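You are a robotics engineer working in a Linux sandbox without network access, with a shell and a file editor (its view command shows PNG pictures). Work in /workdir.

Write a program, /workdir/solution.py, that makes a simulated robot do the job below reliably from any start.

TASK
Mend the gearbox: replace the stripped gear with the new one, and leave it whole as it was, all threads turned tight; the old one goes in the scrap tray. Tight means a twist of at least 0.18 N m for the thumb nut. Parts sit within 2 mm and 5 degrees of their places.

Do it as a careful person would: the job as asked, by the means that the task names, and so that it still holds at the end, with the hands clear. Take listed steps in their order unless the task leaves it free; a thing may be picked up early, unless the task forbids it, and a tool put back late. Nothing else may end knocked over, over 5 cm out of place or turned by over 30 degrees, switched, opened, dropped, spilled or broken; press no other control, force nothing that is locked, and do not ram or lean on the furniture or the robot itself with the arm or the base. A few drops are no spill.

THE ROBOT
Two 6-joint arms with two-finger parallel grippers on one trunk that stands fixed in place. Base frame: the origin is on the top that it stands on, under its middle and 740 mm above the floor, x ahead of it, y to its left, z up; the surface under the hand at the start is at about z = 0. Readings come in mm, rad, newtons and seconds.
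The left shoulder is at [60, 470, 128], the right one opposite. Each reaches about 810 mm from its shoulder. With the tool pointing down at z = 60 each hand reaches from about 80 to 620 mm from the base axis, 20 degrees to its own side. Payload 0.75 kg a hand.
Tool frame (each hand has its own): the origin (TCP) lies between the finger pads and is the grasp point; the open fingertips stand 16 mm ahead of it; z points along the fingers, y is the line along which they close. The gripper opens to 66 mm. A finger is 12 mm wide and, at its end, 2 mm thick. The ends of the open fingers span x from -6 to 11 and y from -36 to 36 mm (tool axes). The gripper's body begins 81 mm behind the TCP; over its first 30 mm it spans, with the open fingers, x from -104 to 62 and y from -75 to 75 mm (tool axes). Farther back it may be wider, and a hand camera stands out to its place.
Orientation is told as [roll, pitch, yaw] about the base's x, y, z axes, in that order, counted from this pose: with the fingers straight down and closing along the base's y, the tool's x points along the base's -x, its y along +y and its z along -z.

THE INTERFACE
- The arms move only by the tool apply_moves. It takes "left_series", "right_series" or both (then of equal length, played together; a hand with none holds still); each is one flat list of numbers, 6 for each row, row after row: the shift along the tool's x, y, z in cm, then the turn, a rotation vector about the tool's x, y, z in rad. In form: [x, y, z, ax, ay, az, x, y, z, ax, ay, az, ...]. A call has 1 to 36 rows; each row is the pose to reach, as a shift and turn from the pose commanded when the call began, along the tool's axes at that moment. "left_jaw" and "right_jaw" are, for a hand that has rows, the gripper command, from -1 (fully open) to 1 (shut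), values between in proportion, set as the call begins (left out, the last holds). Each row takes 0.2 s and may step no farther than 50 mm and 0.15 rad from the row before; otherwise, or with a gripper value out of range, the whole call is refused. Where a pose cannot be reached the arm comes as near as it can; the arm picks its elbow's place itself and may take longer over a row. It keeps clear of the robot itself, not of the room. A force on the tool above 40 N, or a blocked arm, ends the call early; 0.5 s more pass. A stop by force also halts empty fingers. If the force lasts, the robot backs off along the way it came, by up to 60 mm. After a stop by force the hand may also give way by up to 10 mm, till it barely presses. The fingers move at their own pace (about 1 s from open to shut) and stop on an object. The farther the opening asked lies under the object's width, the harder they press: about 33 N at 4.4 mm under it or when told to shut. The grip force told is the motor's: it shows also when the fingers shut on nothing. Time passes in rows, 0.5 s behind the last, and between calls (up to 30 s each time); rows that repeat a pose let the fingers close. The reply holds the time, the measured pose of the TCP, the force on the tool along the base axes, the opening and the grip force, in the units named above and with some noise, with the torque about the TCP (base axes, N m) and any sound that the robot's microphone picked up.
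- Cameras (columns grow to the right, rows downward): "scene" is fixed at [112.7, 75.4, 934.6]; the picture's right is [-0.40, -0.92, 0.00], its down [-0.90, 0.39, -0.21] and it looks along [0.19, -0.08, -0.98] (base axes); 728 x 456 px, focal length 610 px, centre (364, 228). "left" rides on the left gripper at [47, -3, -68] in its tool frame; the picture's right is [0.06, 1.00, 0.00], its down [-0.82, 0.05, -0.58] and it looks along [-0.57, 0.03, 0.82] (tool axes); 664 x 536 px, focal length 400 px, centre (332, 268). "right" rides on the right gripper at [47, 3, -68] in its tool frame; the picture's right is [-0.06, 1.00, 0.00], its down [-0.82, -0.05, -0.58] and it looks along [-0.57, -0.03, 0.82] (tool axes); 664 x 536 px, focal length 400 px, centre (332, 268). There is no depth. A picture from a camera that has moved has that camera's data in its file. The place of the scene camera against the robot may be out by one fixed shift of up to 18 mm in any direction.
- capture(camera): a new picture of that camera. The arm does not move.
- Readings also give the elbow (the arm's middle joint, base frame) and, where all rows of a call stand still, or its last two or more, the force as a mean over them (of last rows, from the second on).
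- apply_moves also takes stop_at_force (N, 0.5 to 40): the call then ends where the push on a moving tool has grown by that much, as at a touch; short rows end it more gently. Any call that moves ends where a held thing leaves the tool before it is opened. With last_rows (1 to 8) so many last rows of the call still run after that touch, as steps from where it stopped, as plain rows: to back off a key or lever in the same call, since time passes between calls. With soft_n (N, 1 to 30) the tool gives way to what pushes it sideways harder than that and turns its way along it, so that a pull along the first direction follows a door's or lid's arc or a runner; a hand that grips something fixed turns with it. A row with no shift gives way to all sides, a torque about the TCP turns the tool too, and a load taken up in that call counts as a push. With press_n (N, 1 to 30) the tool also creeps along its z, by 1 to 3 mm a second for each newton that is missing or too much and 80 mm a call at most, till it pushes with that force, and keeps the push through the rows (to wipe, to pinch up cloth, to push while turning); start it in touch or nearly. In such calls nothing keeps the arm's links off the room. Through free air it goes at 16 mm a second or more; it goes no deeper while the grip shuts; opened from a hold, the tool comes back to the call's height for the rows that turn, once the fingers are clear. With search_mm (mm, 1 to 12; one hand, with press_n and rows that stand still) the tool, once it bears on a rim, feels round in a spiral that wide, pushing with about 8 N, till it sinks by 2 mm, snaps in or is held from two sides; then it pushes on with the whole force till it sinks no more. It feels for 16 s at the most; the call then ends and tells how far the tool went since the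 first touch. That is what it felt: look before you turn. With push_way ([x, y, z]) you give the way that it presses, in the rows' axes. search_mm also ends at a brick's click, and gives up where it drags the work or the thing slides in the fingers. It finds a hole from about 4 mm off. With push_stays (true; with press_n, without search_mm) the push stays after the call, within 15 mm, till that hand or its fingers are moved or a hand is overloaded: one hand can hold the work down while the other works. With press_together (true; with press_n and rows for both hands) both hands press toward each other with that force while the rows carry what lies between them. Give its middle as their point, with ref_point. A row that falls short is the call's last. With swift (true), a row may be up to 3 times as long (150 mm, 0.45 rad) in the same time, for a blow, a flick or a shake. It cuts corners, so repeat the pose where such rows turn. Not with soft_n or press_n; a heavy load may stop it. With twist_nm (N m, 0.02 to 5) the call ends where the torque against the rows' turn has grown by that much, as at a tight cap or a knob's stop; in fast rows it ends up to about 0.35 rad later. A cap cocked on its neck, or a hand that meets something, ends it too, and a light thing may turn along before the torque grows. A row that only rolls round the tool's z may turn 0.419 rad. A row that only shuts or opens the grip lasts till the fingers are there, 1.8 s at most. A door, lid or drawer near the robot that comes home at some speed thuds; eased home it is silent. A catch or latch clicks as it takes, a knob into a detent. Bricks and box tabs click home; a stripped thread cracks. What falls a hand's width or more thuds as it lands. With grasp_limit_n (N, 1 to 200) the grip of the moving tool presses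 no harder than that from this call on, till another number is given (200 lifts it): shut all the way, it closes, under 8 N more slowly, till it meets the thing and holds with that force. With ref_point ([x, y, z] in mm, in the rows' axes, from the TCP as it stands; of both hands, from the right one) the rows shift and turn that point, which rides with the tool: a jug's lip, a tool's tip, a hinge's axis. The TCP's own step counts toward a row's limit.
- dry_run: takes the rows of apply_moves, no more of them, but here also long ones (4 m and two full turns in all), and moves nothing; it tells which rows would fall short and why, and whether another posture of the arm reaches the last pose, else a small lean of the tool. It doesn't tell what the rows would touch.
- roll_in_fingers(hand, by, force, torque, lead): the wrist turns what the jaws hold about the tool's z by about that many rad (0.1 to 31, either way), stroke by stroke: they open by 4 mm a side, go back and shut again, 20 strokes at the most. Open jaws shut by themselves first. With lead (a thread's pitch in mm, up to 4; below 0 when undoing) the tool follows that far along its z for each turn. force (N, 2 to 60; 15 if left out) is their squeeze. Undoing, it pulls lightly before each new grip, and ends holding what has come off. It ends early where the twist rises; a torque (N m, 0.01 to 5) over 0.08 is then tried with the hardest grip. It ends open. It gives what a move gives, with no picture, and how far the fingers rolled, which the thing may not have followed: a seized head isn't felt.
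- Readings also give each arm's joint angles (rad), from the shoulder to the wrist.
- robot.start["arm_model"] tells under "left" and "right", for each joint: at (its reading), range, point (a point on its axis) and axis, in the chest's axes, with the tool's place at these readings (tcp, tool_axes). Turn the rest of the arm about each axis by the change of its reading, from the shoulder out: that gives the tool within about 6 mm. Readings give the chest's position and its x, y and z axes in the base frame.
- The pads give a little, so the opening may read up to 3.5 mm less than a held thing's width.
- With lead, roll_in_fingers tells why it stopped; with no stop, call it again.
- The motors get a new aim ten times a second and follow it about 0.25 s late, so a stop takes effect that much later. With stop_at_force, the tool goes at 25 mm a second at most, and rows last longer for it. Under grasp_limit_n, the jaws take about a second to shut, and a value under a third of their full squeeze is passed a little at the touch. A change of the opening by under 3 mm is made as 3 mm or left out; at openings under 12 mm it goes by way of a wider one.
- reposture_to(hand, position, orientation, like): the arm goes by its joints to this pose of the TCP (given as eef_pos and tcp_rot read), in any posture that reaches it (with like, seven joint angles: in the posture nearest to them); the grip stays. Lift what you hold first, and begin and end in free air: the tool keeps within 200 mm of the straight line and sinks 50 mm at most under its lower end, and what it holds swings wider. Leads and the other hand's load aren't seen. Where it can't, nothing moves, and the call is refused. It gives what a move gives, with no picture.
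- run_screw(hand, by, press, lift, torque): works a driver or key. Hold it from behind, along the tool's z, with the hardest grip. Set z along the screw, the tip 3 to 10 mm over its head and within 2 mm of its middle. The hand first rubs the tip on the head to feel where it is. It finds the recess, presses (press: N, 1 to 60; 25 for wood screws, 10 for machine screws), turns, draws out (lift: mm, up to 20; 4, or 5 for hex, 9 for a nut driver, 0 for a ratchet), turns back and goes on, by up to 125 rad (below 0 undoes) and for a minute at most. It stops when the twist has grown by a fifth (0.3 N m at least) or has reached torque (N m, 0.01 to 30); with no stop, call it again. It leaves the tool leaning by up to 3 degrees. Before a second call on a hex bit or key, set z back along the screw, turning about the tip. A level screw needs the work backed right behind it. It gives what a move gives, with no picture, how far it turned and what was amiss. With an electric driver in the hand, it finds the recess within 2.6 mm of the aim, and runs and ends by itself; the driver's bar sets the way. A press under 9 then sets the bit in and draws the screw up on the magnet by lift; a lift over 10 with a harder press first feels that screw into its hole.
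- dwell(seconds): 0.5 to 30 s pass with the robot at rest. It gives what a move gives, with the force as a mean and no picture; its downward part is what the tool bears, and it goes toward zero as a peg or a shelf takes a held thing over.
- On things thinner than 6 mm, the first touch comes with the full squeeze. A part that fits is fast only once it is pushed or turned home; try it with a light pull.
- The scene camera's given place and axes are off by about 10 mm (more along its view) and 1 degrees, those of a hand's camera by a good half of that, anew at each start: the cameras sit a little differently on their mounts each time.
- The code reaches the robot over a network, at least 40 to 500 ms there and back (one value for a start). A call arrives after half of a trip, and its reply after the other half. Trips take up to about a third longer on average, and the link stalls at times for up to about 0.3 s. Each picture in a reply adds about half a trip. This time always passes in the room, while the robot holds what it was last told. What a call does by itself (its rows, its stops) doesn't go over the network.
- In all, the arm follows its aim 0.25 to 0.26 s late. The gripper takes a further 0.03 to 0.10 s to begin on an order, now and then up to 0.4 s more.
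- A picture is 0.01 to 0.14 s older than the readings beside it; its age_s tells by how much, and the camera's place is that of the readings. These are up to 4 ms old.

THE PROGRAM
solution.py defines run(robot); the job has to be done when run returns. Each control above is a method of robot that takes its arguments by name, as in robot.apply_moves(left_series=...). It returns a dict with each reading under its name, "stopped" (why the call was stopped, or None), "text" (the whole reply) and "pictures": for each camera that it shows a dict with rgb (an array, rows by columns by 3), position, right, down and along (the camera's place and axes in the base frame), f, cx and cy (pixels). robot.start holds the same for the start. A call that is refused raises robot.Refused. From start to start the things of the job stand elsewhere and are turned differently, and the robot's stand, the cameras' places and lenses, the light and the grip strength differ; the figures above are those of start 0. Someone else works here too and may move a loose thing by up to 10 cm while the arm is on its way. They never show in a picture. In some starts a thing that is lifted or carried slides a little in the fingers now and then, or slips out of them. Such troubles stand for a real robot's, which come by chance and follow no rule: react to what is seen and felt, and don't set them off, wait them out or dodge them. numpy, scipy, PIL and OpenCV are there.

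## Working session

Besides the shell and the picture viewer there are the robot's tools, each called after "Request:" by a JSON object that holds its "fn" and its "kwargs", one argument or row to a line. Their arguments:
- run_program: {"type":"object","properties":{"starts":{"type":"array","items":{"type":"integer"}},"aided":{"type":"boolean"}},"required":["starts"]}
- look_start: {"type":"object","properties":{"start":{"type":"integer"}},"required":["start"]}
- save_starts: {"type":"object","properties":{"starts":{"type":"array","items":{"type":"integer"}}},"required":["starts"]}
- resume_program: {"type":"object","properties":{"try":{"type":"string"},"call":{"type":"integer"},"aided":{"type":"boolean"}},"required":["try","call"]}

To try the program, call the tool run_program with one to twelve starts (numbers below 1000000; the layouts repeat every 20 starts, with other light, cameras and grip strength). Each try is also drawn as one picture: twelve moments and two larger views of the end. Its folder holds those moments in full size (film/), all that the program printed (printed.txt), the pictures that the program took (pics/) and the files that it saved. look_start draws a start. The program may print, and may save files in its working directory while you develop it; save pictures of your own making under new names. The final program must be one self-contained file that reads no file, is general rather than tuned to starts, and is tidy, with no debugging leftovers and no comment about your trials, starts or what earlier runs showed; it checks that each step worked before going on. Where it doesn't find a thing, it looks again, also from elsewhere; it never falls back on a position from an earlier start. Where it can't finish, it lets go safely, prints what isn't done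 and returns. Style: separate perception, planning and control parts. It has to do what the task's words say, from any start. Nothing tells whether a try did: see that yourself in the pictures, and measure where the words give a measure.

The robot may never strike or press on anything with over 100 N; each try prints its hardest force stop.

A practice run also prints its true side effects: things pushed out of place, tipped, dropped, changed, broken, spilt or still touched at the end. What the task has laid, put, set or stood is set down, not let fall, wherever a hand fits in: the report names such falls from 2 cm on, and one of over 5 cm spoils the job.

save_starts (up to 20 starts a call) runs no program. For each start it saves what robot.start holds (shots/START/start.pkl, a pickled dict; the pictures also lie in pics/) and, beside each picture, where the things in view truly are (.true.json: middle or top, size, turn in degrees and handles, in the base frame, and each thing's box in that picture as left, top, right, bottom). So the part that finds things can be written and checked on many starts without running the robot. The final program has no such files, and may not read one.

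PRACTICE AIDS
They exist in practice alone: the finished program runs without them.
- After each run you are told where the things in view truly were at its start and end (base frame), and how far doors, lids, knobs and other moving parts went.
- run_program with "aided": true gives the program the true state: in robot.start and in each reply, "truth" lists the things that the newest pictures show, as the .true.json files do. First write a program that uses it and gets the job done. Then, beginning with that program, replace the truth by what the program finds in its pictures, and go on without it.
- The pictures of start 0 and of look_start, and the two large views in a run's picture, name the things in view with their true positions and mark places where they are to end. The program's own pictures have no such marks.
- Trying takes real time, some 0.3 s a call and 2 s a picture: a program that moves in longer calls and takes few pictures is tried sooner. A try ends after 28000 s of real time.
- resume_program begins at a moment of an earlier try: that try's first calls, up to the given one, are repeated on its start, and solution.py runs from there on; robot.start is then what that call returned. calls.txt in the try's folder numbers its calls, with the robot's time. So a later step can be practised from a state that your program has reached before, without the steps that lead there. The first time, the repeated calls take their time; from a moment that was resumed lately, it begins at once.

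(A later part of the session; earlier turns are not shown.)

Request:
{"fn": "run_program", "kwargs": {
  "starts": [404,405,406,407,408,409,410,411,432,435,436,437],
  "aided": true
}}

```text
start 404: the program ran to its end; ended at 1711 s after 909 calls; force stops 0; side effects: none; picture: runs/045_start404/film.png
truly, at the start (base frame, mm): gearbox housing middle [381.0, -17.0, 58.0], turned -102.0 degrees; new gear middle [353.0, 188.0, 24.0], turned 133.0 degrees; blue gear middle [367.0, -4.0, 65.0], turned -102.0 degrees; red gear middle [359.0, -42.0, 73.0], turned -102.0 degrees; bridge bar middle [367.0, -4.0, 89.0], turned -102.0 degrees; thumb nut middle [386.0, 88.0, 100.0], turned -102.0 degrees; thumb nut middle [348.0, -96.0, 100.0], turned -102.0 degrees; stripped gear middle [375.0, 34.0, 57.0], turned -102.0 degrees; scrap top [385.0, -257.0, 14.0], turned -89.0 degrees; repair board middle [380.0, 11.0, 9.0], turned -89.0 degrees; scrap tray middle [385.0, -257.0, 23.0], turned -89.0 degrees; gearbox leaflet middle [656.0, 24.0, 133.0], turned -90.0 degrees; duster middle [424.0, -521.0, 16.0], its own corners [[346.0, -571.0, 1.0], [319.0, -495.0, 10.0], [513.0, -511.0, 1.0], [427.0, -610.0, 4.0]], 30% lying open
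truly, at the end (base frame, mm): gearbox housing middle [381.0, -18.0, 58.0], turned -102.0 degrees; new gear middle [375.0, 34.0, 57.0], turned 34.0 degrees; blue gear middle [367.0, -4.0, 65.0], turned -105.0 degrees; red gear middle [359.0, -43.0, 73.0], turned -105.0 degrees; bridge bar middle [367.0, -4.0, 89.0], turned -102.0 degrees; thumb nut middle [386.0, 88.0, 100.0], turned 158.0 degrees; thumb nut middle [348.0, -96.0, 100.0], turned -128.0 degrees; stripped gear middle [386.0, -257.0, 24.0], turned -119.0 degrees; scrap top [385.0, -257.0, 14.0], turned -89.0 degrees; orange club t-shirt middle [400.0, 513.0, 39.0], its own corners (two of the hem, then the upper outer ends) [[405.0, 594.0, 6.0], [423.0, 518.0, 5.0], [302.0, 497.0, 5.0], [473.0, 574.0, 7.0]], the middle of its top edge [348.0, 421.0, 6.0], 17% lying open; scrap tray middle [385.0, -257.0, 23.0], turned -89.0 degrees; laundry tub middle [390.0, 522.0, 45.0], turned 180.0 degrees; duster middle [424.0, -521.0, 16.0], its own corners [[346.0, -571.0, 1.0], [319.0, -495.0, 10.0], [513.0, -511.0, 1.0], [427.0, -610.0, 4.0]], 30% lying open
Setback: the part slipped out of the fingers.
Setback: the part slipped out of the fingers.
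Setback: the part slipped out of the fingers.
The left nut is tight: it took 0.29 N m.
The right nut is tight: it took 0.29 N m.
real 2263 s

start 405: the program ran to its end; ended at 1723 s after 804 calls; force stops 0; side effects: none; picture: runs/045_start405/film.png
truly, at the start (base frame, mm): gearbox housing middle [276.0, 66.0, 58.0], turned -104.0 degrees; new gear middle [280.0, 346.0, 20.0], turned -111.0 degrees; blue gear middle [263.0, 80.0, 65.0], turned -104.0 degrees; red gear middle [253.0, 42.0, 73.0], turned -104.0 degrees; bridge bar middle [263.0, 80.0, 89.0], turned -104.0 degrees; thumb nut middle [286.0, 171.0, 100.0], turned -104.0 degrees; thumb nut middle [239.0, -12.0, 100.0], turned -104.0 degrees; stripped gear middle [272.0, 117.0, 57.0], turned -104.0 degrees; scrap top [304.0, -200.0, 14.0], turned -91.0 degrees; scrap tray middle [304.0, -200.0, 23.0], turned -91.0 degrees; repair board middle [311.0, 68.0, 9.0], turned -91.0 degrees; gearbox leaflet middle [586.0, 58.0, 133.0], turned -93.0 degrees; duster middle [375.0, -471.0, 16.0], its own corners [[297.0, -521.0, 1.0], [269.0, -444.0, 10.0], [463.0, -461.0, 1.0], [377.0, -560.0, 4.0]], 30% lying open
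truly, at the end (base frame, mm): gearbox housing middle [276.0, 66.0, 58.0], turned -104.0 degrees; new gear middle [272.0, 117.0, 57.0], turned 168.0 degrees; blue gear middle [263.0, 79.0, 65.0], turned -107.0 degrees; red gear middle [253.0, 42.0, 73.0], turned -108.0 degrees; bridge bar middle [262.0, 80.0, 89.0], turned -104.0 degrees; thumb nut middle [286.0, 170.0, 100.0], turned 129.0 degrees; thumb nut middle [239.0, -12.0, 100.0], turned -154.0 degrees; stripped gear middle [307.0, -200.0, 24.0], turned -117.0 degrees; scrap top [304.0, -200.0, 14.0], turned -91.0 degrees; duster middle [375.0, -471.0, 16.0], its own corners [[297.0, -521.0, 1.0], [269.0, -444.0, 10.0], [463.0, -461.0, 1.0], [377.0, -560.0, 4.0]], 30% lying open; scrap tray middle [304.0, -200.0, 23.0], turned -91.0 degrees; orange club t-shirt middle [350.0, 563.0, 39.0], its own corners (two of the hem, then the upper outer ends) [[354.0, 644.0, 6.0], [373.0, 568.0, 5.0], [251.0, 547.0, 5.0], [423.0, 624.0, 7.0]], the middle of its top edge [297.0, 471.0, 6.0], 17% lying open; laundry tub middle [340.0, 572.0, 45.0], turned -180.0 degrees; repair board middle [311.0, 68.0, 9.0], turned -91.0 degrees
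Setback: the part slipped out of the fingers.
Setback: the part slipped out of the fingers.
Setback: the part slipped out of the fingers.
The left nut is tight: it took 0.32 N m.
The right nut is tight: it took 0.30 N m.
real 2206 s

start 406: the program ran to its end; ended at 1007 s after 510 calls; force stops 0; side effects: none; picture: runs/045_start406/film.png
truly, at the start (base frame, mm): gearbox housing middle [349.0, 84.0, 58.0], turned -86.0 degrees; new gear middle [285.0, 345.0, 20.0], turned 165.0 degrees; blue gear middle [331.0, 93.0, 65.0], turned -86.0 degrees; red gear middle [334.0, 55.0, 73.0], turned -86.0 degrees; bridge bar middle [332.0, 93.0, 89.0], turned -86.0 degrees; thumb nut middle [326.0, 187.0, 100.0], turned -86.0 degrees; thumb nut middle [337.0, -1.0, 100.0], turned -86.0 degrees; stripped gear middle [329.0, 132.0, 57.0], turned -86.0 degrees; scrap top [312.0, -187.0, 14.0], turned -91.0 degrees; scrap tray middle [312.0, -187.0, 23.0], turned -91.0 degrees; repair board middle [319.0, 80.0, 9.0], turned -91.0 degrees; gearbox leaflet middle [594.0, 132.0, 133.0], turned -94.0 degrees; duster middle [374.0, -421.0, 16.0], its own corners [[296.0, -471.0, 1.0], [269.0, -395.0, 10.0], [463.0, -411.0, 1.0], [377.0, -510.0, 4.0]], 30% lying open
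truly, at the end (base frame, mm): gearbox housing middle [349.0, 84.0, 58.0], turned -86.0 degrees; new gear middle [329.0, 132.0, 57.0], turned 102.0 degrees; blue gear middle [76.0, 13.0, 10.0], turned -64.0 degrees; red gear middle [136.0, 154.0, 10.0], turned -83.0 degrees; bridge bar middle [222.0, 184.0, 14.0], turned -86.0 degrees; thumb nut middle [351.0, 295.0, 17.0], turned -94.0 degrees; thumb nut middle [259.0, -77.0, 17.0], turned -93.0 degrees; stripped gear middle [313.0, -185.0, 24.0], turned -92.0 degrees; scrap top [312.0, -187.0, 14.0], turned -91.0 degrees; duster middle [374.0, -421.0, 16.0], its own corners [[296.0, -471.0, 1.0], [269.0, -395.0, 10.0], [463.0, -411.0, 1.0], [377.0, -510.0, 4.0]], 30% lying open; scrap tray middle [312.0, -187.0, 23.0], turned -91.0 degrees; orange club t-shirt middle [350.0, 613.0, 39.0], its own corners (two of the hem, then the upper outer ends) [[355.0, 694.0, 6.0], [373.0, 618.0, 5.0], [252.0, 597.0, 5.0], [423.0, 674.0, 7.0]], the middle of its top edge [298.0, 521.0, 6.0], 17% lying open; laundry tub middle [340.0, 622.0, 45.0], turned 180.0 degrees; repair board middle [319.0, 80.0, 9.0], turned -91.0 degrees
Setback: the part slipped out of the fingers.
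Setback: the part slipped out of the fingers.
Setback: the blue gear is not where it was.
Setback: the left arm fell short of its goal.
Setback: the left arm fell short of its goal.
Setback: the left arm fell short of its goal.
Setback: the left arm fell short of its goal.
Setback: the left arm fell short of its goal.
Setback: the left arm fell short of its goal.
Setback: the left arm fell short of its goal.
Setback: the left arm fell short of its goal.
Setback: the left arm fell short of its goal.
Not done: fit the blue gear
real 1549 s

start 407: the program ran to its end; ended at 1903 s after 1020 calls; force stops 0; side effects: none; picture: runs/045_start407/film.png
truly, at the start (base frame, mm): gearbox housing middle [330.0, 64.0, 58.0], turned -86.0 degrees; new gear middle [287.0, 315.0, 20.0], turned 165.0 degrees; blue gear middle [313.0, 73.0, 65.0], turned -86.0 degrees; red gear middle [315.0, 34.0, 73.0], turned -86.0 degrees; bridge bar middle [313.0, 73.0, 89.0], turned -86.0 degrees; thumb nut middle [307.0, 167.0, 100.0], turned -86.0 degrees; thumb nut middle [319.0, -21.0, 100.0], turned -86.0 degrees; stripped gear middle [310.0, 112.0, 57.0], turned -86.0 degrees; scrap top [308.0, -218.0, 14.0], turned -93.0 degrees; scrap tray middle [308.0, -218.0, 23.0], turned -93.0 degrees; repair board middle [320.0, 50.0, 9.0], turned -93.0 degrees; gearbox leaflet middle [602.0, 104.0, 133.0], turned -90.0 degrees; duster middle [375.0, -421.0, 16.0], its own corners [[297.0, -471.0, 1.0], [269.0, -394.0, 10.0], [463.0, -411.0, 1.0], [377.0, -510.0, 4.0]], 30% lying open
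truly, at the end (base frame, mm): gearbox housing middle [330.0, 64.0, 58.0], turned -86.0 degrees; new gear middle [310.0, 112.0, 57.0], turned 123.0 degrees; blue gear middle [313.0, 73.0, 65.0], turned -90.0 degrees; red gear middle [315.0, 34.0, 73.0], turned -89.0 degrees; bridge bar middle [313.0, 74.0, 89.0], turned -87.0 degrees; thumb nut middle [307.0, 167.0, 100.0], turned 27.0 degrees; thumb nut middle [319.0, -20.0, 100.0], turned -116.0 degrees; stripped gear middle [310.0, -217.0, 24.0], turned -92.0 degrees; scrap top [308.0, -218.0, 14.0], turned -93.0 degrees; duster middle [375.0, -421.0, 16.0], its own corners [[297.0, -471.0, 1.0], [269.0, -394.0, 10.0], [463.0, -411.0, 1.0], [377.0, -510.0, 4.0]], 30% lying open; scrap tray middle [308.0, -218.0, 23.0], turned -93.0 degrees; orange club t-shirt middle [350.0, 613.0, 39.0], its own corners (two of the hem, then the upper outer ends) [[354.0, 694.0, 6.0], [373.0, 618.0, 5.0], [251.0, 597.0, 5.0], [423.0, 674.0, 7.0]], the middle of its top edge [297.0, 521.0, 6.0], 17% lying open; laundry tub middle [340.0, 622.0, 45.0], turned -180.0 degrees; repair board middle [320.0, 50.0, 9.0], turned -93.0 degrees
Setback: the part slipped out of the fingers.
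Setback: the part slipped out of the fingers.
Setback: the left nut is not where it was.
Setback: the left nut is not where it was.
Setback: the part slipped out of the fingers.
Setback: the part slipped out of the fingers.
The left nut is tight: it took 0.28 N m.
The right nut is tight: it took 0.28 N m.
real 2547 s

start 408: the program ran to its end; ended at 1466 s after 736 calls; force stops 0; side effects: none; picture: runs/045_start408/film.png
truly, at the start (base frame, mm): gearbox housing middle [403.0, 30.0, 58.0], turned -83.0 degrees; new gear middle [326.0, 271.0, 24.0], turned -166.0 degrees; blue gear middle [385.0, 38.0, 65.0], turned -83.0 degrees; red gear middle [390.0, -1.0, 73.0], turned -83.0 degrees; bridge bar middle [385.0, 38.0, 89.0], turned -83.0 degrees; thumb nut middle [374.0, 131.0, 100.0], turned -83.0 degrees; thumb nut middle [397.0, -55.0, 100.0], turned -83.0 degrees; stripped gear middle [381.0, 77.0, 57.0], turned -83.0 degrees; scrap top [374.0, -221.0, 14.0], turned -91.0 degrees; scrap tray middle [374.0, -221.0, 23.0], turned -91.0 degrees; repair board middle [379.0, 47.0, 9.0], turned -91.0 degrees; gearbox leaflet middle [640.0, 49.0, 133.0], turned -89.0 degrees; duster middle [424.0, -471.0, 16.0], its own corners [[346.0, -521.0, 1.0], [319.0, -445.0, 10.0], [513.0, -461.0, 1.0], [427.0, -560.0, 4.0]], 30% lying open
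truly, at the end (base frame, mm): gearbox housing middle [403.0, 31.0, 58.0], turned -83.0 degrees; new gear middle [380.0, 77.0, 57.0], turned 136.0 degrees; blue gear middle [385.0, 38.0, 65.0], turned -86.0 degrees; red gear middle [390.0, 0.0, 73.0], turned -86.0 degrees; bridge bar middle [386.0, 38.0, 89.0], turned -83.0 degrees; thumb nut middle [374.0, 132.0, 100.0], turned -178.0 degrees; thumb nut middle [397.0, -55.0, 100.0], turned 91.0 degrees; stripped gear middle [375.0, -221.0, 24.0], turned -106.0 degrees; scrap top [374.0, -221.0, 14.0], turned -91.0 degrees; duster middle [424.0, -471.0, 16.0], its own corners [[346.0, -521.0, 1.0], [319.0, -445.0, 10.0], [513.0, -461.0, 1.0], [427.0, -560.0, 4.0]], 30% lying open; scrap tray middle [374.0, -221.0, 23.0], turned -91.0 degrees; orange club t-shirt middle [400.0, 563.0, 39.0], its own corners (two of the hem, then the upper outer ends) [[405.0, 644.0, 6.0], [423.0, 568.0, 5.0], [302.0, 547.0, 5.0], [473.0, 624.0, 7.0]], the middle of its top edge [348.0, 471.0, 6.0], 17% lying open; laundry tub middle [390.0, 572.0, 45.0], turned 180.0 degrees; repair board middle [379.0, 47.0, 9.0], turned -91.0 degrees
The left nut is tight: it took 0.29 N m.
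The right nut is tight: it took 0.29 N m.
real 2058 s

start 409: the program ran to its end; ended at 1609 s after 923 calls; force stops 0; side effects: none; picture: runs/045_start409/film.png
truly, at the start (base frame, mm): gearbox housing middle [324.0, -116.0, 58.0], turned -115.0 degrees; new gear middle [286.0, 163.0, 20.0], turned 17.0 degrees; blue gear middle [313.0, -100.0, 65.0], turned -115.0 degrees; red gear middle [297.0, -136.0, 73.0], turned -115.0 degrees; bridge bar middle [313.0, -100.0, 89.0], turned -115.0 degrees; thumb nut middle [352.0, -15.0, 100.0], turned -115.0 degrees; thumb nut middle [274.0, -186.0, 100.0], turned -115.0 degrees; stripped gear middle [329.0, -65.0, 57.0], turned -115.0 degrees; scrap top [329.0, -344.0, 14.0], turned -89.0 degrees; orange club t-shirt middle [350.0, 463.0, 39.0], its own corners (two of the hem, then the upper outer ends) [[354.0, 544.0, 6.0], [373.0, 468.0, 5.0], [251.0, 447.0, 5.0], [423.0, 524.0, 7.0]], the middle of its top edge [297.0, 371.0, 6.0], 17% lying open; laundry tub middle [340.0, 472.0, 45.0], turned -180.0 degrees; scrap tray middle [329.0, -344.0, 23.0], turned -89.0 degrees; repair board middle [325.0, -76.0, 9.0], turned -89.0 degrees; duster middle [375.0, -571.0, 16.0], its own corners [[297.0, -621.0, 1.0], [269.0, -544.0, 10.0], [463.0, -561.0, 1.0], [377.0, -660.0, 4.0]], 30% lying open
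truly, at the end (base frame, mm): gearbox housing middle [324.0, -116.0, 58.0], turned -115.0 degrees; new gear middle [329.0, -65.0, 57.0], turned -10.0 degrees; blue gear middle [313.0, -100.0, 65.0], turned -118.0 degrees; red gear middle [297.0, -136.0, 73.0], turned -167.0 degrees; bridge bar middle [314.0, -100.0, 89.0], turned -115.0 degrees; thumb nut middle [352.0, -15.0, 100.0], turned -166.0 degrees; thumb nut middle [274.0, -186.0, 100.0], turned -151.0 degrees; stripped gear middle [332.0, -343.0, 24.0], turned -158.0 degrees; scrap top [329.0, -344.0, 14.0], turned -89.0 degrees; orange club t-shirt middle [350.0, 463.0, 39.0], its own corners (two of the hem, then the upper outer ends) [[354.0, 544.0, 6.0], [373.0, 468.0, 5.0], [251.0, 447.0, 5.0], [423.0, 524.0, 7.0]], the middle of its top edge [297.0, 371.0, 6.0], 17% lying open; scrap tray middle [329.0, -344.0, 23.0], turned -89.0 degrees; laundry tub middle [340.0, 472.0, 45.0], turned -180.0 degrees; duster middle [375.0, -571.0, 16.0], its own corners [[297.0, -621.0, 1.0], [269.0, -544.0, 10.0], [463.0, -561.0, 1.0], [377.0, -660.0, 4.0]], 30% lying open; repair board middle [325.0, -76.0, 9.0], turned -89.0 degrees
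Setback: the part slipped out of the fingers.
Setback: the part slipped out of the fingers.
Setback: the part slipped out of the fingers.
The left nut is tight: it took 0.33 N m.
The right nut is tight: it took 0.30 N m.
real 2254 s

start 410: the program ran to its end; ended at 1468 s after 846 calls; force stops 0; side effects: none; picture: runs/045_start410/film.png
truly, at the start (base frame, mm): gearbox housing middle [377.0, 51.0, 58.0], turned -101.0 degrees; new gear middle [326.0, 323.0, 20.0], turned 136.0 degrees; blue gear middle [362.0, 64.0, 65.0], turned -101.0 degrees; red gear middle [355.0, 25.0, 73.0], turned -101.0 degrees; bridge bar middle [362.0, 64.0, 89.0], turned -101.0 degrees; thumb nut middle [380.0, 156.0, 100.0], turned -101.0 degrees; thumb nut middle [345.0, -29.0, 100.0], turned -101.0 degrees; stripped gear middle [370.0, 102.0, 57.0], turned -101.0 degrees; scrap top [384.0, -190.0, 14.0], turned -88.0 degrees; scrap tray middle [384.0, -190.0, 23.0], turned -88.0 degrees; repair board middle [373.0, 78.0, 9.0], turned -88.0 degrees; gearbox leaflet middle [648.0, 77.0, 133.0], turned -91.0 degrees; duster middle [424.0, -471.0, 16.0], its own corners [[346.0, -521.0, 1.0], [319.0, -445.0, 10.0], [513.0, -461.0, 1.0], [427.0, -560.0, 4.0]], 30% lying open
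truly, at the end (base frame, mm): gearbox housing middle [376.0, 51.0, 58.0], turned -100.0 degrees; new gear middle [369.0, 102.0, 57.0], turned 58.0 degrees; blue gear middle [362.0, 63.0, 65.0], turned -104.0 degrees; red gear middle [355.0, 25.0, 73.0], turned -103.0 degrees; bridge bar middle [362.0, 63.0, 89.0], turned -100.0 degrees; thumb nut middle [379.0, 156.0, 100.0], turned 42.0 degrees; thumb nut middle [345.0, -29.0, 100.0], turned -131.0 degrees; stripped gear middle [387.0, -190.0, 24.0], turned -92.0 degrees; scrap top [385.0, -190.0, 14.0], turned -88.0 degrees; duster middle [424.0, -471.0, 16.0], its own corners [[346.0, -521.0, 1.0], [319.0, -445.0, 10.0], [513.0, -461.0, 1.0], [427.0, -560.0, 4.0]], 30% lying open; orange club t-shirt middle [400.0, 563.0, 39.0], its own corners (two of the hem, then the upper outer ends) [[405.0, 644.0, 6.0], [423.0, 568.0, 5.0], [302.0, 547.0, 5.0], [473.0, 624.0, 7.0]], the middle of its top edge [348.0, 471.0, 6.0], 17% lying open; scrap tray middle [385.0, -190.0, 23.0], turned -88.0 degrees; laundry tub middle [390.0, 572.0, 45.0], turned 180.0 degrees; repair board middle [373.0, 78.0, 9.0], turned -88.0 degrees
Setback: the part slipped out of the fingers.
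Setback: the part slipped out of the fingers.
Setback: the part slipped out of the fingers.
Setback: the part slipped out of the fingers.
The left nut is tight: it took 0.29 N m.
The right nut is tight: it took 0.31 N m.
real 2103 s

start 411: the program ran to its end; ended at 1145 s after 478 calls; force stops 9, the hardest at 57 N; side effects: none; picture: runs/045_start411/film.png
truly, at the start (base frame, mm): gearbox housing middle [264.0, -33.0, 58.0], turned -92.0 degrees; new gear middle [170.0, 210.0, 17.0], turned 129.0 degrees; blue gear middle [247.0, -23.0, 65.0], turned -92.0 degrees; red gear middle [246.0, -62.0, 73.0], turned -92.0 degrees; bridge bar middle [247.0, -23.0, 89.0], turned -92.0 degrees; thumb nut middle [250.0, 71.0, 100.0], turned -92.0 degrees; thumb nut middle [244.0, -117.0, 100.0], turned -92.0 degrees; stripped gear middle [249.0, 16.0, 57.0], turned -92.0 degrees; scrap top [312.0, -228.0, 14.0], turned -92.0 degrees; scrap tray middle [312.0, -228.0, 23.0], turned -92.0 degrees; repair board middle [320.0, 40.0, 9.0], turned -92.0 degrees; gearbox leaflet middle [591.0, 96.0, 133.0], turned -90.0 degrees; duster middle [375.0, -471.0, 16.0], its own corners [[297.0, -521.0, 1.0], [269.0, -444.0, 10.0], [463.0, -461.0, 1.0], [377.0, -560.0, 4.0]], 30% lying open
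truly, at the end (base frame, mm): gearbox housing middle [264.0, -32.0, 57.0], turned -92.0 degrees; new gear middle [169.0, 211.0, 16.0], turned 130.0 degrees; blue gear middle [248.0, -22.0, 65.0], turned -92.0 degrees; red gear middle [247.0, -61.0, 73.0], turned -92.0 degrees; bridge bar middle [157.0, -145.0, 4.0], turned -92.0 degrees; thumb nut middle [278.0, 180.0, 17.0], turned -117.0 degrees; thumb nut middle [216.0, -222.0, 17.0], turned -180.0 degrees; stripped gear middle [249.0, 17.0, 57.0], turned -92.0 degrees; scrap top [312.0, -227.0, 14.0], turned -92.0 degrees; duster middle [375.0, -471.0, 16.0], its own corners [[297.0, -521.0, 1.0], [269.0, -444.0, 10.0], [463.0, -461.0, 1.0], [377.0, -560.0, 4.0]], 30% lying open; scrap tray middle [312.0, -227.0, 23.0], turned -92.0 degrees; orange club t-shirt middle [350.0, 563.0, 39.0], its own corners (two of the hem, then the upper outer ends) [[354.0, 644.0, 6.0], [373.0, 568.0, 5.0], [251.0, 547.0, 5.0], [423.0, 624.0, 7.0]], the middle of its top edge [297.0, 471.0, 6.0], 17% lying open; laundry tub middle [340.0, 572.0, 45.0], turned -180.0 degrees; repair board middle [321.0, 41.0, 9.0], turned -92.0 degrees
Setback: the part slipped out of the fingers.
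Setback: the right arm was stopped: stopped in row 3 (right hand): the force on the tool passed its limit at 43 N (the readings are from after the stop); the commanded pose is now the measured one.
Setback: the right arm was stopped: stopped in row 3 (right hand): the force on the tool passed its limit at 41 N (the readings are from after the stop); the commanded pose is now the measured one.
Setback: the right arm was stopped: stopped in row 3 (right hand): the force on the tool passed its limit at 40 N (the readings are from after the stop); the commanded pose is now the measured one.
Setback: the right arm was stopped: stopped in row 2 (right hand): the force on the tool passed its limit at 40 N (the readings are from after the stop); the commanded pose is now the measured one.
Setback: the right arm was stopped: stopped in row 5 (right hand): the force on the tool passed its limit at 51 N (the readings are from after the stop); the commanded pose is now the measured one.
Setback: the right arm was stopped: stopped in row 5 (right hand): the force on the tool passed its limit at 53 N (the readings are from after the stop); the commanded pose is now the measured one.
Setback: the right arm was stopped: stopped in row 4 (right hand): the force on the tool passed its limit at 49 N (the readings are from after the stop); the commanded pose is now the measured one.
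Setback: the right arm was stopped: stopped in row 5 (right hand): the force on the tool passed its limit at 54 N (the readings are from after the stop); the commanded pose is now the measured one.
Setback: the right arm was stopped: stopped in row 5 (right hand): the force on the tool passed its limit at 57 N (the readings are from after the stop); the commanded pose is now the measured one.
Not done: take the bar off
real 1665 s

start 432: the program ran to its end; ended at 1512 s after 837 calls; force stops 0; side effects: none; picture: runs/045_start432/film.png
truly, at the start (base frame, mm): gearbox housing middle [324.0, 47.0, 58.0], turned -84.0 degrees; new gear middle [313.0, 368.0, 20.0], turned -75.0 degrees; blue gear middle [307.0, 55.0, 65.0], turned -84.0 degrees; red gear middle [311.0, 16.0, 73.0], turned -84.0 degrees; bridge bar middle [307.0, 55.0, 89.0], turned -84.0 degrees; thumb nut middle [297.0, 149.0, 100.0], turned -84.0 degrees; thumb nut middle [317.0, -38.0, 100.0], turned -84.0 degrees; stripped gear middle [303.0, 94.0, 57.0], turned -84.0 degrees; scrap top [384.0, -170.0, 14.0], turned -87.0 degrees; scrap tray middle [384.0, -170.0, 23.0], turned -87.0 degrees; repair board middle [372.0, 97.0, 9.0], turned -87.0 degrees; gearbox leaflet middle [639.0, 118.0, 133.0], turned -90.0 degrees; duster middle [424.0, -421.0, 16.0], its own corners [[346.0, -471.0, 1.0], [319.0, -395.0, 10.0], [513.0, -411.0, 1.0], [427.0, -510.0, 4.0]], 30% lying open
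truly, at the end (base frame, mm): gearbox housing middle [325.0, 47.0, 58.0], turned -84.0 degrees; new gear middle [303.0, 94.0, 57.0], turned -137.0 degrees; blue gear middle [307.0, 55.0, 65.0], turned -87.0 degrees; red gear middle [311.0, 16.0, 73.0], turned -87.0 degrees; bridge bar middle [308.0, 55.0, 89.0], turned -84.0 degrees; thumb nut middle [298.0, 149.0, 100.0], turned 164.0 degrees; thumb nut middle [317.0, -38.0, 100.0], turned -127.0 degrees; stripped gear middle [387.0, -170.0, 24.0], turned -115.0 degrees; scrap top [384.0, -170.0, 14.0], turned -87.0 degrees; duster middle [424.0, -421.0, 16.0], its own corners [[346.0, -471.0, 1.0], [319.0, -395.0, 10.0], [513.0, -411.0, 1.0], [427.0, -510.0, 4.0]], 30% lying open; scrap tray middle [384.0, -170.0, 23.0], turned -87.0 degrees; orange club t-shirt middle [400.0, 613.0, 39.0], its own corners (two of the hem, then the upper outer ends) [[405.0, 694.0, 6.0], [423.0, 618.0, 5.0], [302.0, 597.0, 5.0], [473.0, 674.0, 7.0]], the middle of its top edge [348.0, 521.0, 6.0], 17% lying open; laundry tub middle [390.0, 622.0, 45.0], turned 180.0 degrees; repair board middle [372.0, 97.0, 9.0], turned -87.0 degrees
Setback: the part slipped out of the fingers.
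Setback: the part slipped out of the fingers.
The left nut is tight: it took 0.28 N m.
The right nut is tight: it took 0.31 N m.
real 2232 s

start 435: the program ran to its end; ended at 1665 s after 914 calls; force stops 0; side effects: none; picture: runs/045_start435/film.png
truly, at the start (base frame, mm): gearbox housing middle [395.0, -9.0, 58.0], turned -117.0 degrees; new gear middle [336.0, 261.0, 20.0], turned 65.0 degrees; blue gear middle [385.0, 8.0, 65.0], turned -117.0 degrees; red gear middle [367.0, -27.0, 73.0], turned -117.0 degrees; bridge bar middle [385.0, 8.0, 89.0], turned -117.0 degrees; thumb nut middle [427.0, 92.0, 100.0], turned -117.0 degrees; thumb nut middle [342.0, -76.0, 100.0], turned -117.0 degrees; stripped gear middle [402.0, 42.0, 57.0], turned -117.0 degrees; scrap top [369.0, -223.0, 14.0], turned -89.0 degrees; scrap tray middle [369.0, -223.0, 23.0], turned -89.0 degrees; repair board middle [365.0, 45.0, 9.0], turned -89.0 degrees; gearbox leaflet middle [655.0, 61.0, 133.0], turned -87.0 degrees; duster middle [424.0, -471.0, 16.0], its own corners [[346.0, -521.0, 1.0], [319.0, -445.0, 10.0], [513.0, -461.0, 1.0], [427.0, -560.0, 4.0]], 30% lying open
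truly, at the end (base frame, mm): gearbox housing middle [394.0, -8.0, 58.0], turned -116.0 degrees; new gear middle [401.0, 43.0, 57.0], turned -6.0 degrees; blue gear middle [384.0, 8.0, 65.0], turned -7.0 degrees; red gear middle [367.0, -27.0, 73.0], turned -118.0 degrees; bridge bar middle [384.0, 9.0, 89.0], turned -116.0 degrees; thumb nut middle [426.0, 92.0, 100.0], turned 68.0 degrees; thumb nut middle [342.0, -76.0, 100.0], turned 58.0 degrees; stripped gear middle [368.0, -222.0, 24.0], turned -108.0 degrees; scrap top [369.0, -223.0, 14.0], turned -89.0 degrees; scrap tray middle [369.0, -223.0, 23.0], turned -89.0 degrees; duster middle [424.0, -471.0, 16.0], its own corners [[346.0, -521.0, 1.0], [319.0, -445.0, 10.0], [513.0, -461.0, 1.0], [427.0, -560.0, 4.0]], 30% lying open; orange club t-shirt middle [400.0, 563.0, 39.0], its own corners (two of the hem, then the upper outer ends) [[405.0, 644.0, 6.0], [423.0, 568.0, 5.0], [302.0, 547.0, 5.0], [473.0, 624.0, 7.0]], the middle of its top edge [348.0, 471.0, 6.0], 17% lying open; laundry tub middle [390.0, 572.0, 45.0], turned 180.0 degrees; repair board middle [365.0, 45.0, 9.0], turned -89.0 degrees
Setback: the stripped gear is not where it was.
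Setback: the part slipped out of the fingers.
The left nut is tight: it took 0.31 N m.
Setback: the part slipped out of the fingers.
Setback: the part slipped out of the fingers.
The right nut is tight: it took 0.30 N m.
real 2347 s

start 436: the program ran to its end; ended at 1594 s after 861 calls; force stops 0; side effects: none; picture: runs/045_start436/film.png
truly, at the start (base frame, mm): gearbox housing middle [380.0, 24.0, 58.0], turned -80.0 degrees; new gear middle [339.0, 280.0, 20.0], turned 79.0 degrees; blue gear middle [362.0, 31.0, 65.0], turned -80.0 degrees; red gear middle [369.0, -7.0, 73.0], turned -80.0 degrees; bridge bar middle [362.0, 31.0, 89.0], turned -80.0 degrees; thumb nut middle [346.0, 124.0, 100.0], turned -80.0 degrees; thumb nut middle [379.0, -61.0, 100.0], turned -80.0 degrees; stripped gear middle [356.0, 70.0, 57.0], turned -80.0 degrees; scrap top [384.0, -208.0, 14.0], turned -88.0 degrees; scrap tray middle [384.0, -208.0, 23.0], turned -88.0 degrees; repair board middle [375.0, 59.0, 9.0], turned -88.0 degrees; gearbox leaflet middle [643.0, 36.0, 133.0], turned -91.0 degrees; duster middle [424.0, -471.0, 16.0], its own corners [[346.0, -521.0, 1.0], [319.0, -445.0, 10.0], [513.0, -461.0, 1.0], [427.0, -560.0, 4.0]], 30% lying open
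truly, at the end (base frame, mm): gearbox housing middle [380.0, 24.0, 58.0], turned -80.0 degrees; new gear middle [355.0, 70.0, 57.0], turned 21.0 degrees; blue gear middle [362.0, 32.0, 65.0], turned -87.0 degrees; red gear middle [369.0, -7.0, 73.0], turned -73.0 degrees; bridge bar middle [363.0, 31.0, 89.0], turned -80.0 degrees; thumb nut middle [346.0, 124.0, 100.0], turned -177.0 degrees; thumb nut middle [379.0, -61.0, 100.0], turned 92.0 degrees; stripped gear middle [384.0, -208.0, 24.0], turned -116.0 degrees; scrap top [385.0, -208.0, 14.0], turned -88.0 degrees; duster middle [424.0, -471.0, 16.0], its own corners [[346.0, -521.0, 1.0], [319.0, -445.0, 10.0], [513.0, -461.0, 1.0], [427.0, -560.0, 4.0]], 30% lying open; scrap tray middle [385.0, -208.0, 23.0], turned -88.0 degrees; orange club t-shirt middle [400.0, 563.0, 39.0], its own corners (two of the hem, then the upper outer ends) [[405.0, 644.0, 6.0], [423.0, 568.0, 5.0], [302.0, 547.0, 5.0], [473.0, 624.0, 7.0]], the middle of its top edge [348.0, 471.0, 6.0], 17% lying open; laundry tub middle [390.0, 572.0, 45.0], turned 180.0 degrees; repair board middle [375.0, 60.0, 9.0], turned -88.0 degrees
Setback: the part slipped out of the fingers.
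Setback: the part slipped out of the fingers.
Setback: the blue gear has been moved.
The left nut is tight: it took 0.30 N m.
The right nut is tight: it took 0.28 N m.
real 2299 s

start 437: the program ran to its end; ended at 1767 s after 875 calls; force stops 0; side effects: none; picture: runs/045_start437/film.png
truly, at the start (base frame, mm): gearbox housing middle [351.0, 30.0, 58.0], turned -108.0 degrees; new gear middle [225.0, 221.0, 20.0], turned 151.0 degrees; blue gear middle [338.0, 45.0, 65.0], turned -108.0 degrees; red gear middle [326.0, 8.0, 73.0], turned -108.0 degrees; bridge bar middle [338.0, 45.0, 89.0], turned -108.0 degrees; thumb nut middle [367.0, 134.0, 100.0], turned -108.0 degrees; thumb nut middle [309.0, -44.0, 100.0], turned -108.0 degrees; stripped gear middle [350.0, 82.0, 57.0], turned -108.0 degrees; scrap top [377.0, -195.0, 14.0], turned -87.0 degrees; scrap tray middle [377.0, -195.0, 23.0], turned -87.0 degrees; repair board middle [361.0, 73.0, 9.0], turned -87.0 degrees; gearbox leaflet middle [651.0, 5.0, 133.0], turned -85.0 degrees; duster middle [424.0, -471.0, 16.0], its own corners [[346.0, -521.0, 1.0], [319.0, -445.0, 10.0], [513.0, -461.0, 1.0], [427.0, -560.0, 4.0]], 30% lying open
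truly, at the end (base frame, mm): gearbox housing middle [351.0, 31.0, 58.0], turned -108.0 degrees; new gear middle [350.0, 82.0, 57.0], turned 88.0 degrees; blue gear middle [338.0, 45.0, 65.0], turned -106.0 degrees; red gear middle [326.0, 8.0, 73.0], turned -142.0 degrees; bridge bar middle [338.0, 46.0, 89.0], turned -108.0 degrees; thumb nut middle [367.0, 135.0, 100.0], turned 135.0 degrees; thumb nut middle [309.0, -44.0, 100.0], turned -144.0 degrees; stripped gear middle [377.0, -194.0, 24.0], turned -106.0 degrees; scrap top [377.0, -195.0, 14.0], turned -87.0 degrees; duster middle [424.0, -471.0, 16.0], its own corners [[346.0, -521.0, 1.0], [319.0, -445.0, 10.0], [513.0, -461.0, 1.0], [427.0, -560.0, 4.0]], 30% lying open; orange club t-shirt middle [400.0, 563.0, 39.0], its own corners (two of the hem, then the upper outer ends) [[405.0, 644.0, 6.0], [423.0, 568.0, 5.0], [302.0, 547.0, 5.0], [473.0, 624.0, 7.0]], the middle of its top edge [348.0, 471.0, 6.0], 17% lying open; scrap tray middle [377.0, -195.0, 23.0], turned -87.0 degrees; laundry tub middle [390.0, 572.0, 45.0], turned 180.0 degrees; repair board middle [361.0, 73.0, 9.0], turned -87.0 degrees
Setback: the part slipped out of the fingers.
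Setback: the part slipped out of the fingers.
Setback: the part slipped out of the fingers.
The left nut is tight: it took 0.28 N m.
Setback: the part slipped out of the fingers.
The right nut is tight: it took 0.28 N m.
real 2422 s
```

```bash
cd /workdir; ls; ls runs | tail -30; wc -l src/*.py
```

```text
dev
pics
runs
shots
solution.py
src
start0
041_start322
041_start323
042_start313
042_start317
042_start323
043_start317
044_start400
044_start401
044_start402
044_start403
044_start412
044_start413
044_start414
044_start415
044_start416
044_start417
044_start418
044_start419
045_start404
045_start405
045_start406
045_start407
045_start408
045_start409
045_start410
045_start411
045_start432
045_start435
045_start436
045_start437
   195 src/10_head.py
   165 src/20_shapes.py
   154 src/25_things.py
   352 src/30_fit.py
   287 src/40_bench.py
   229 src/50_control.py
   259 src/60_plan.py
   554 src/70_job.py
  2195 total
```

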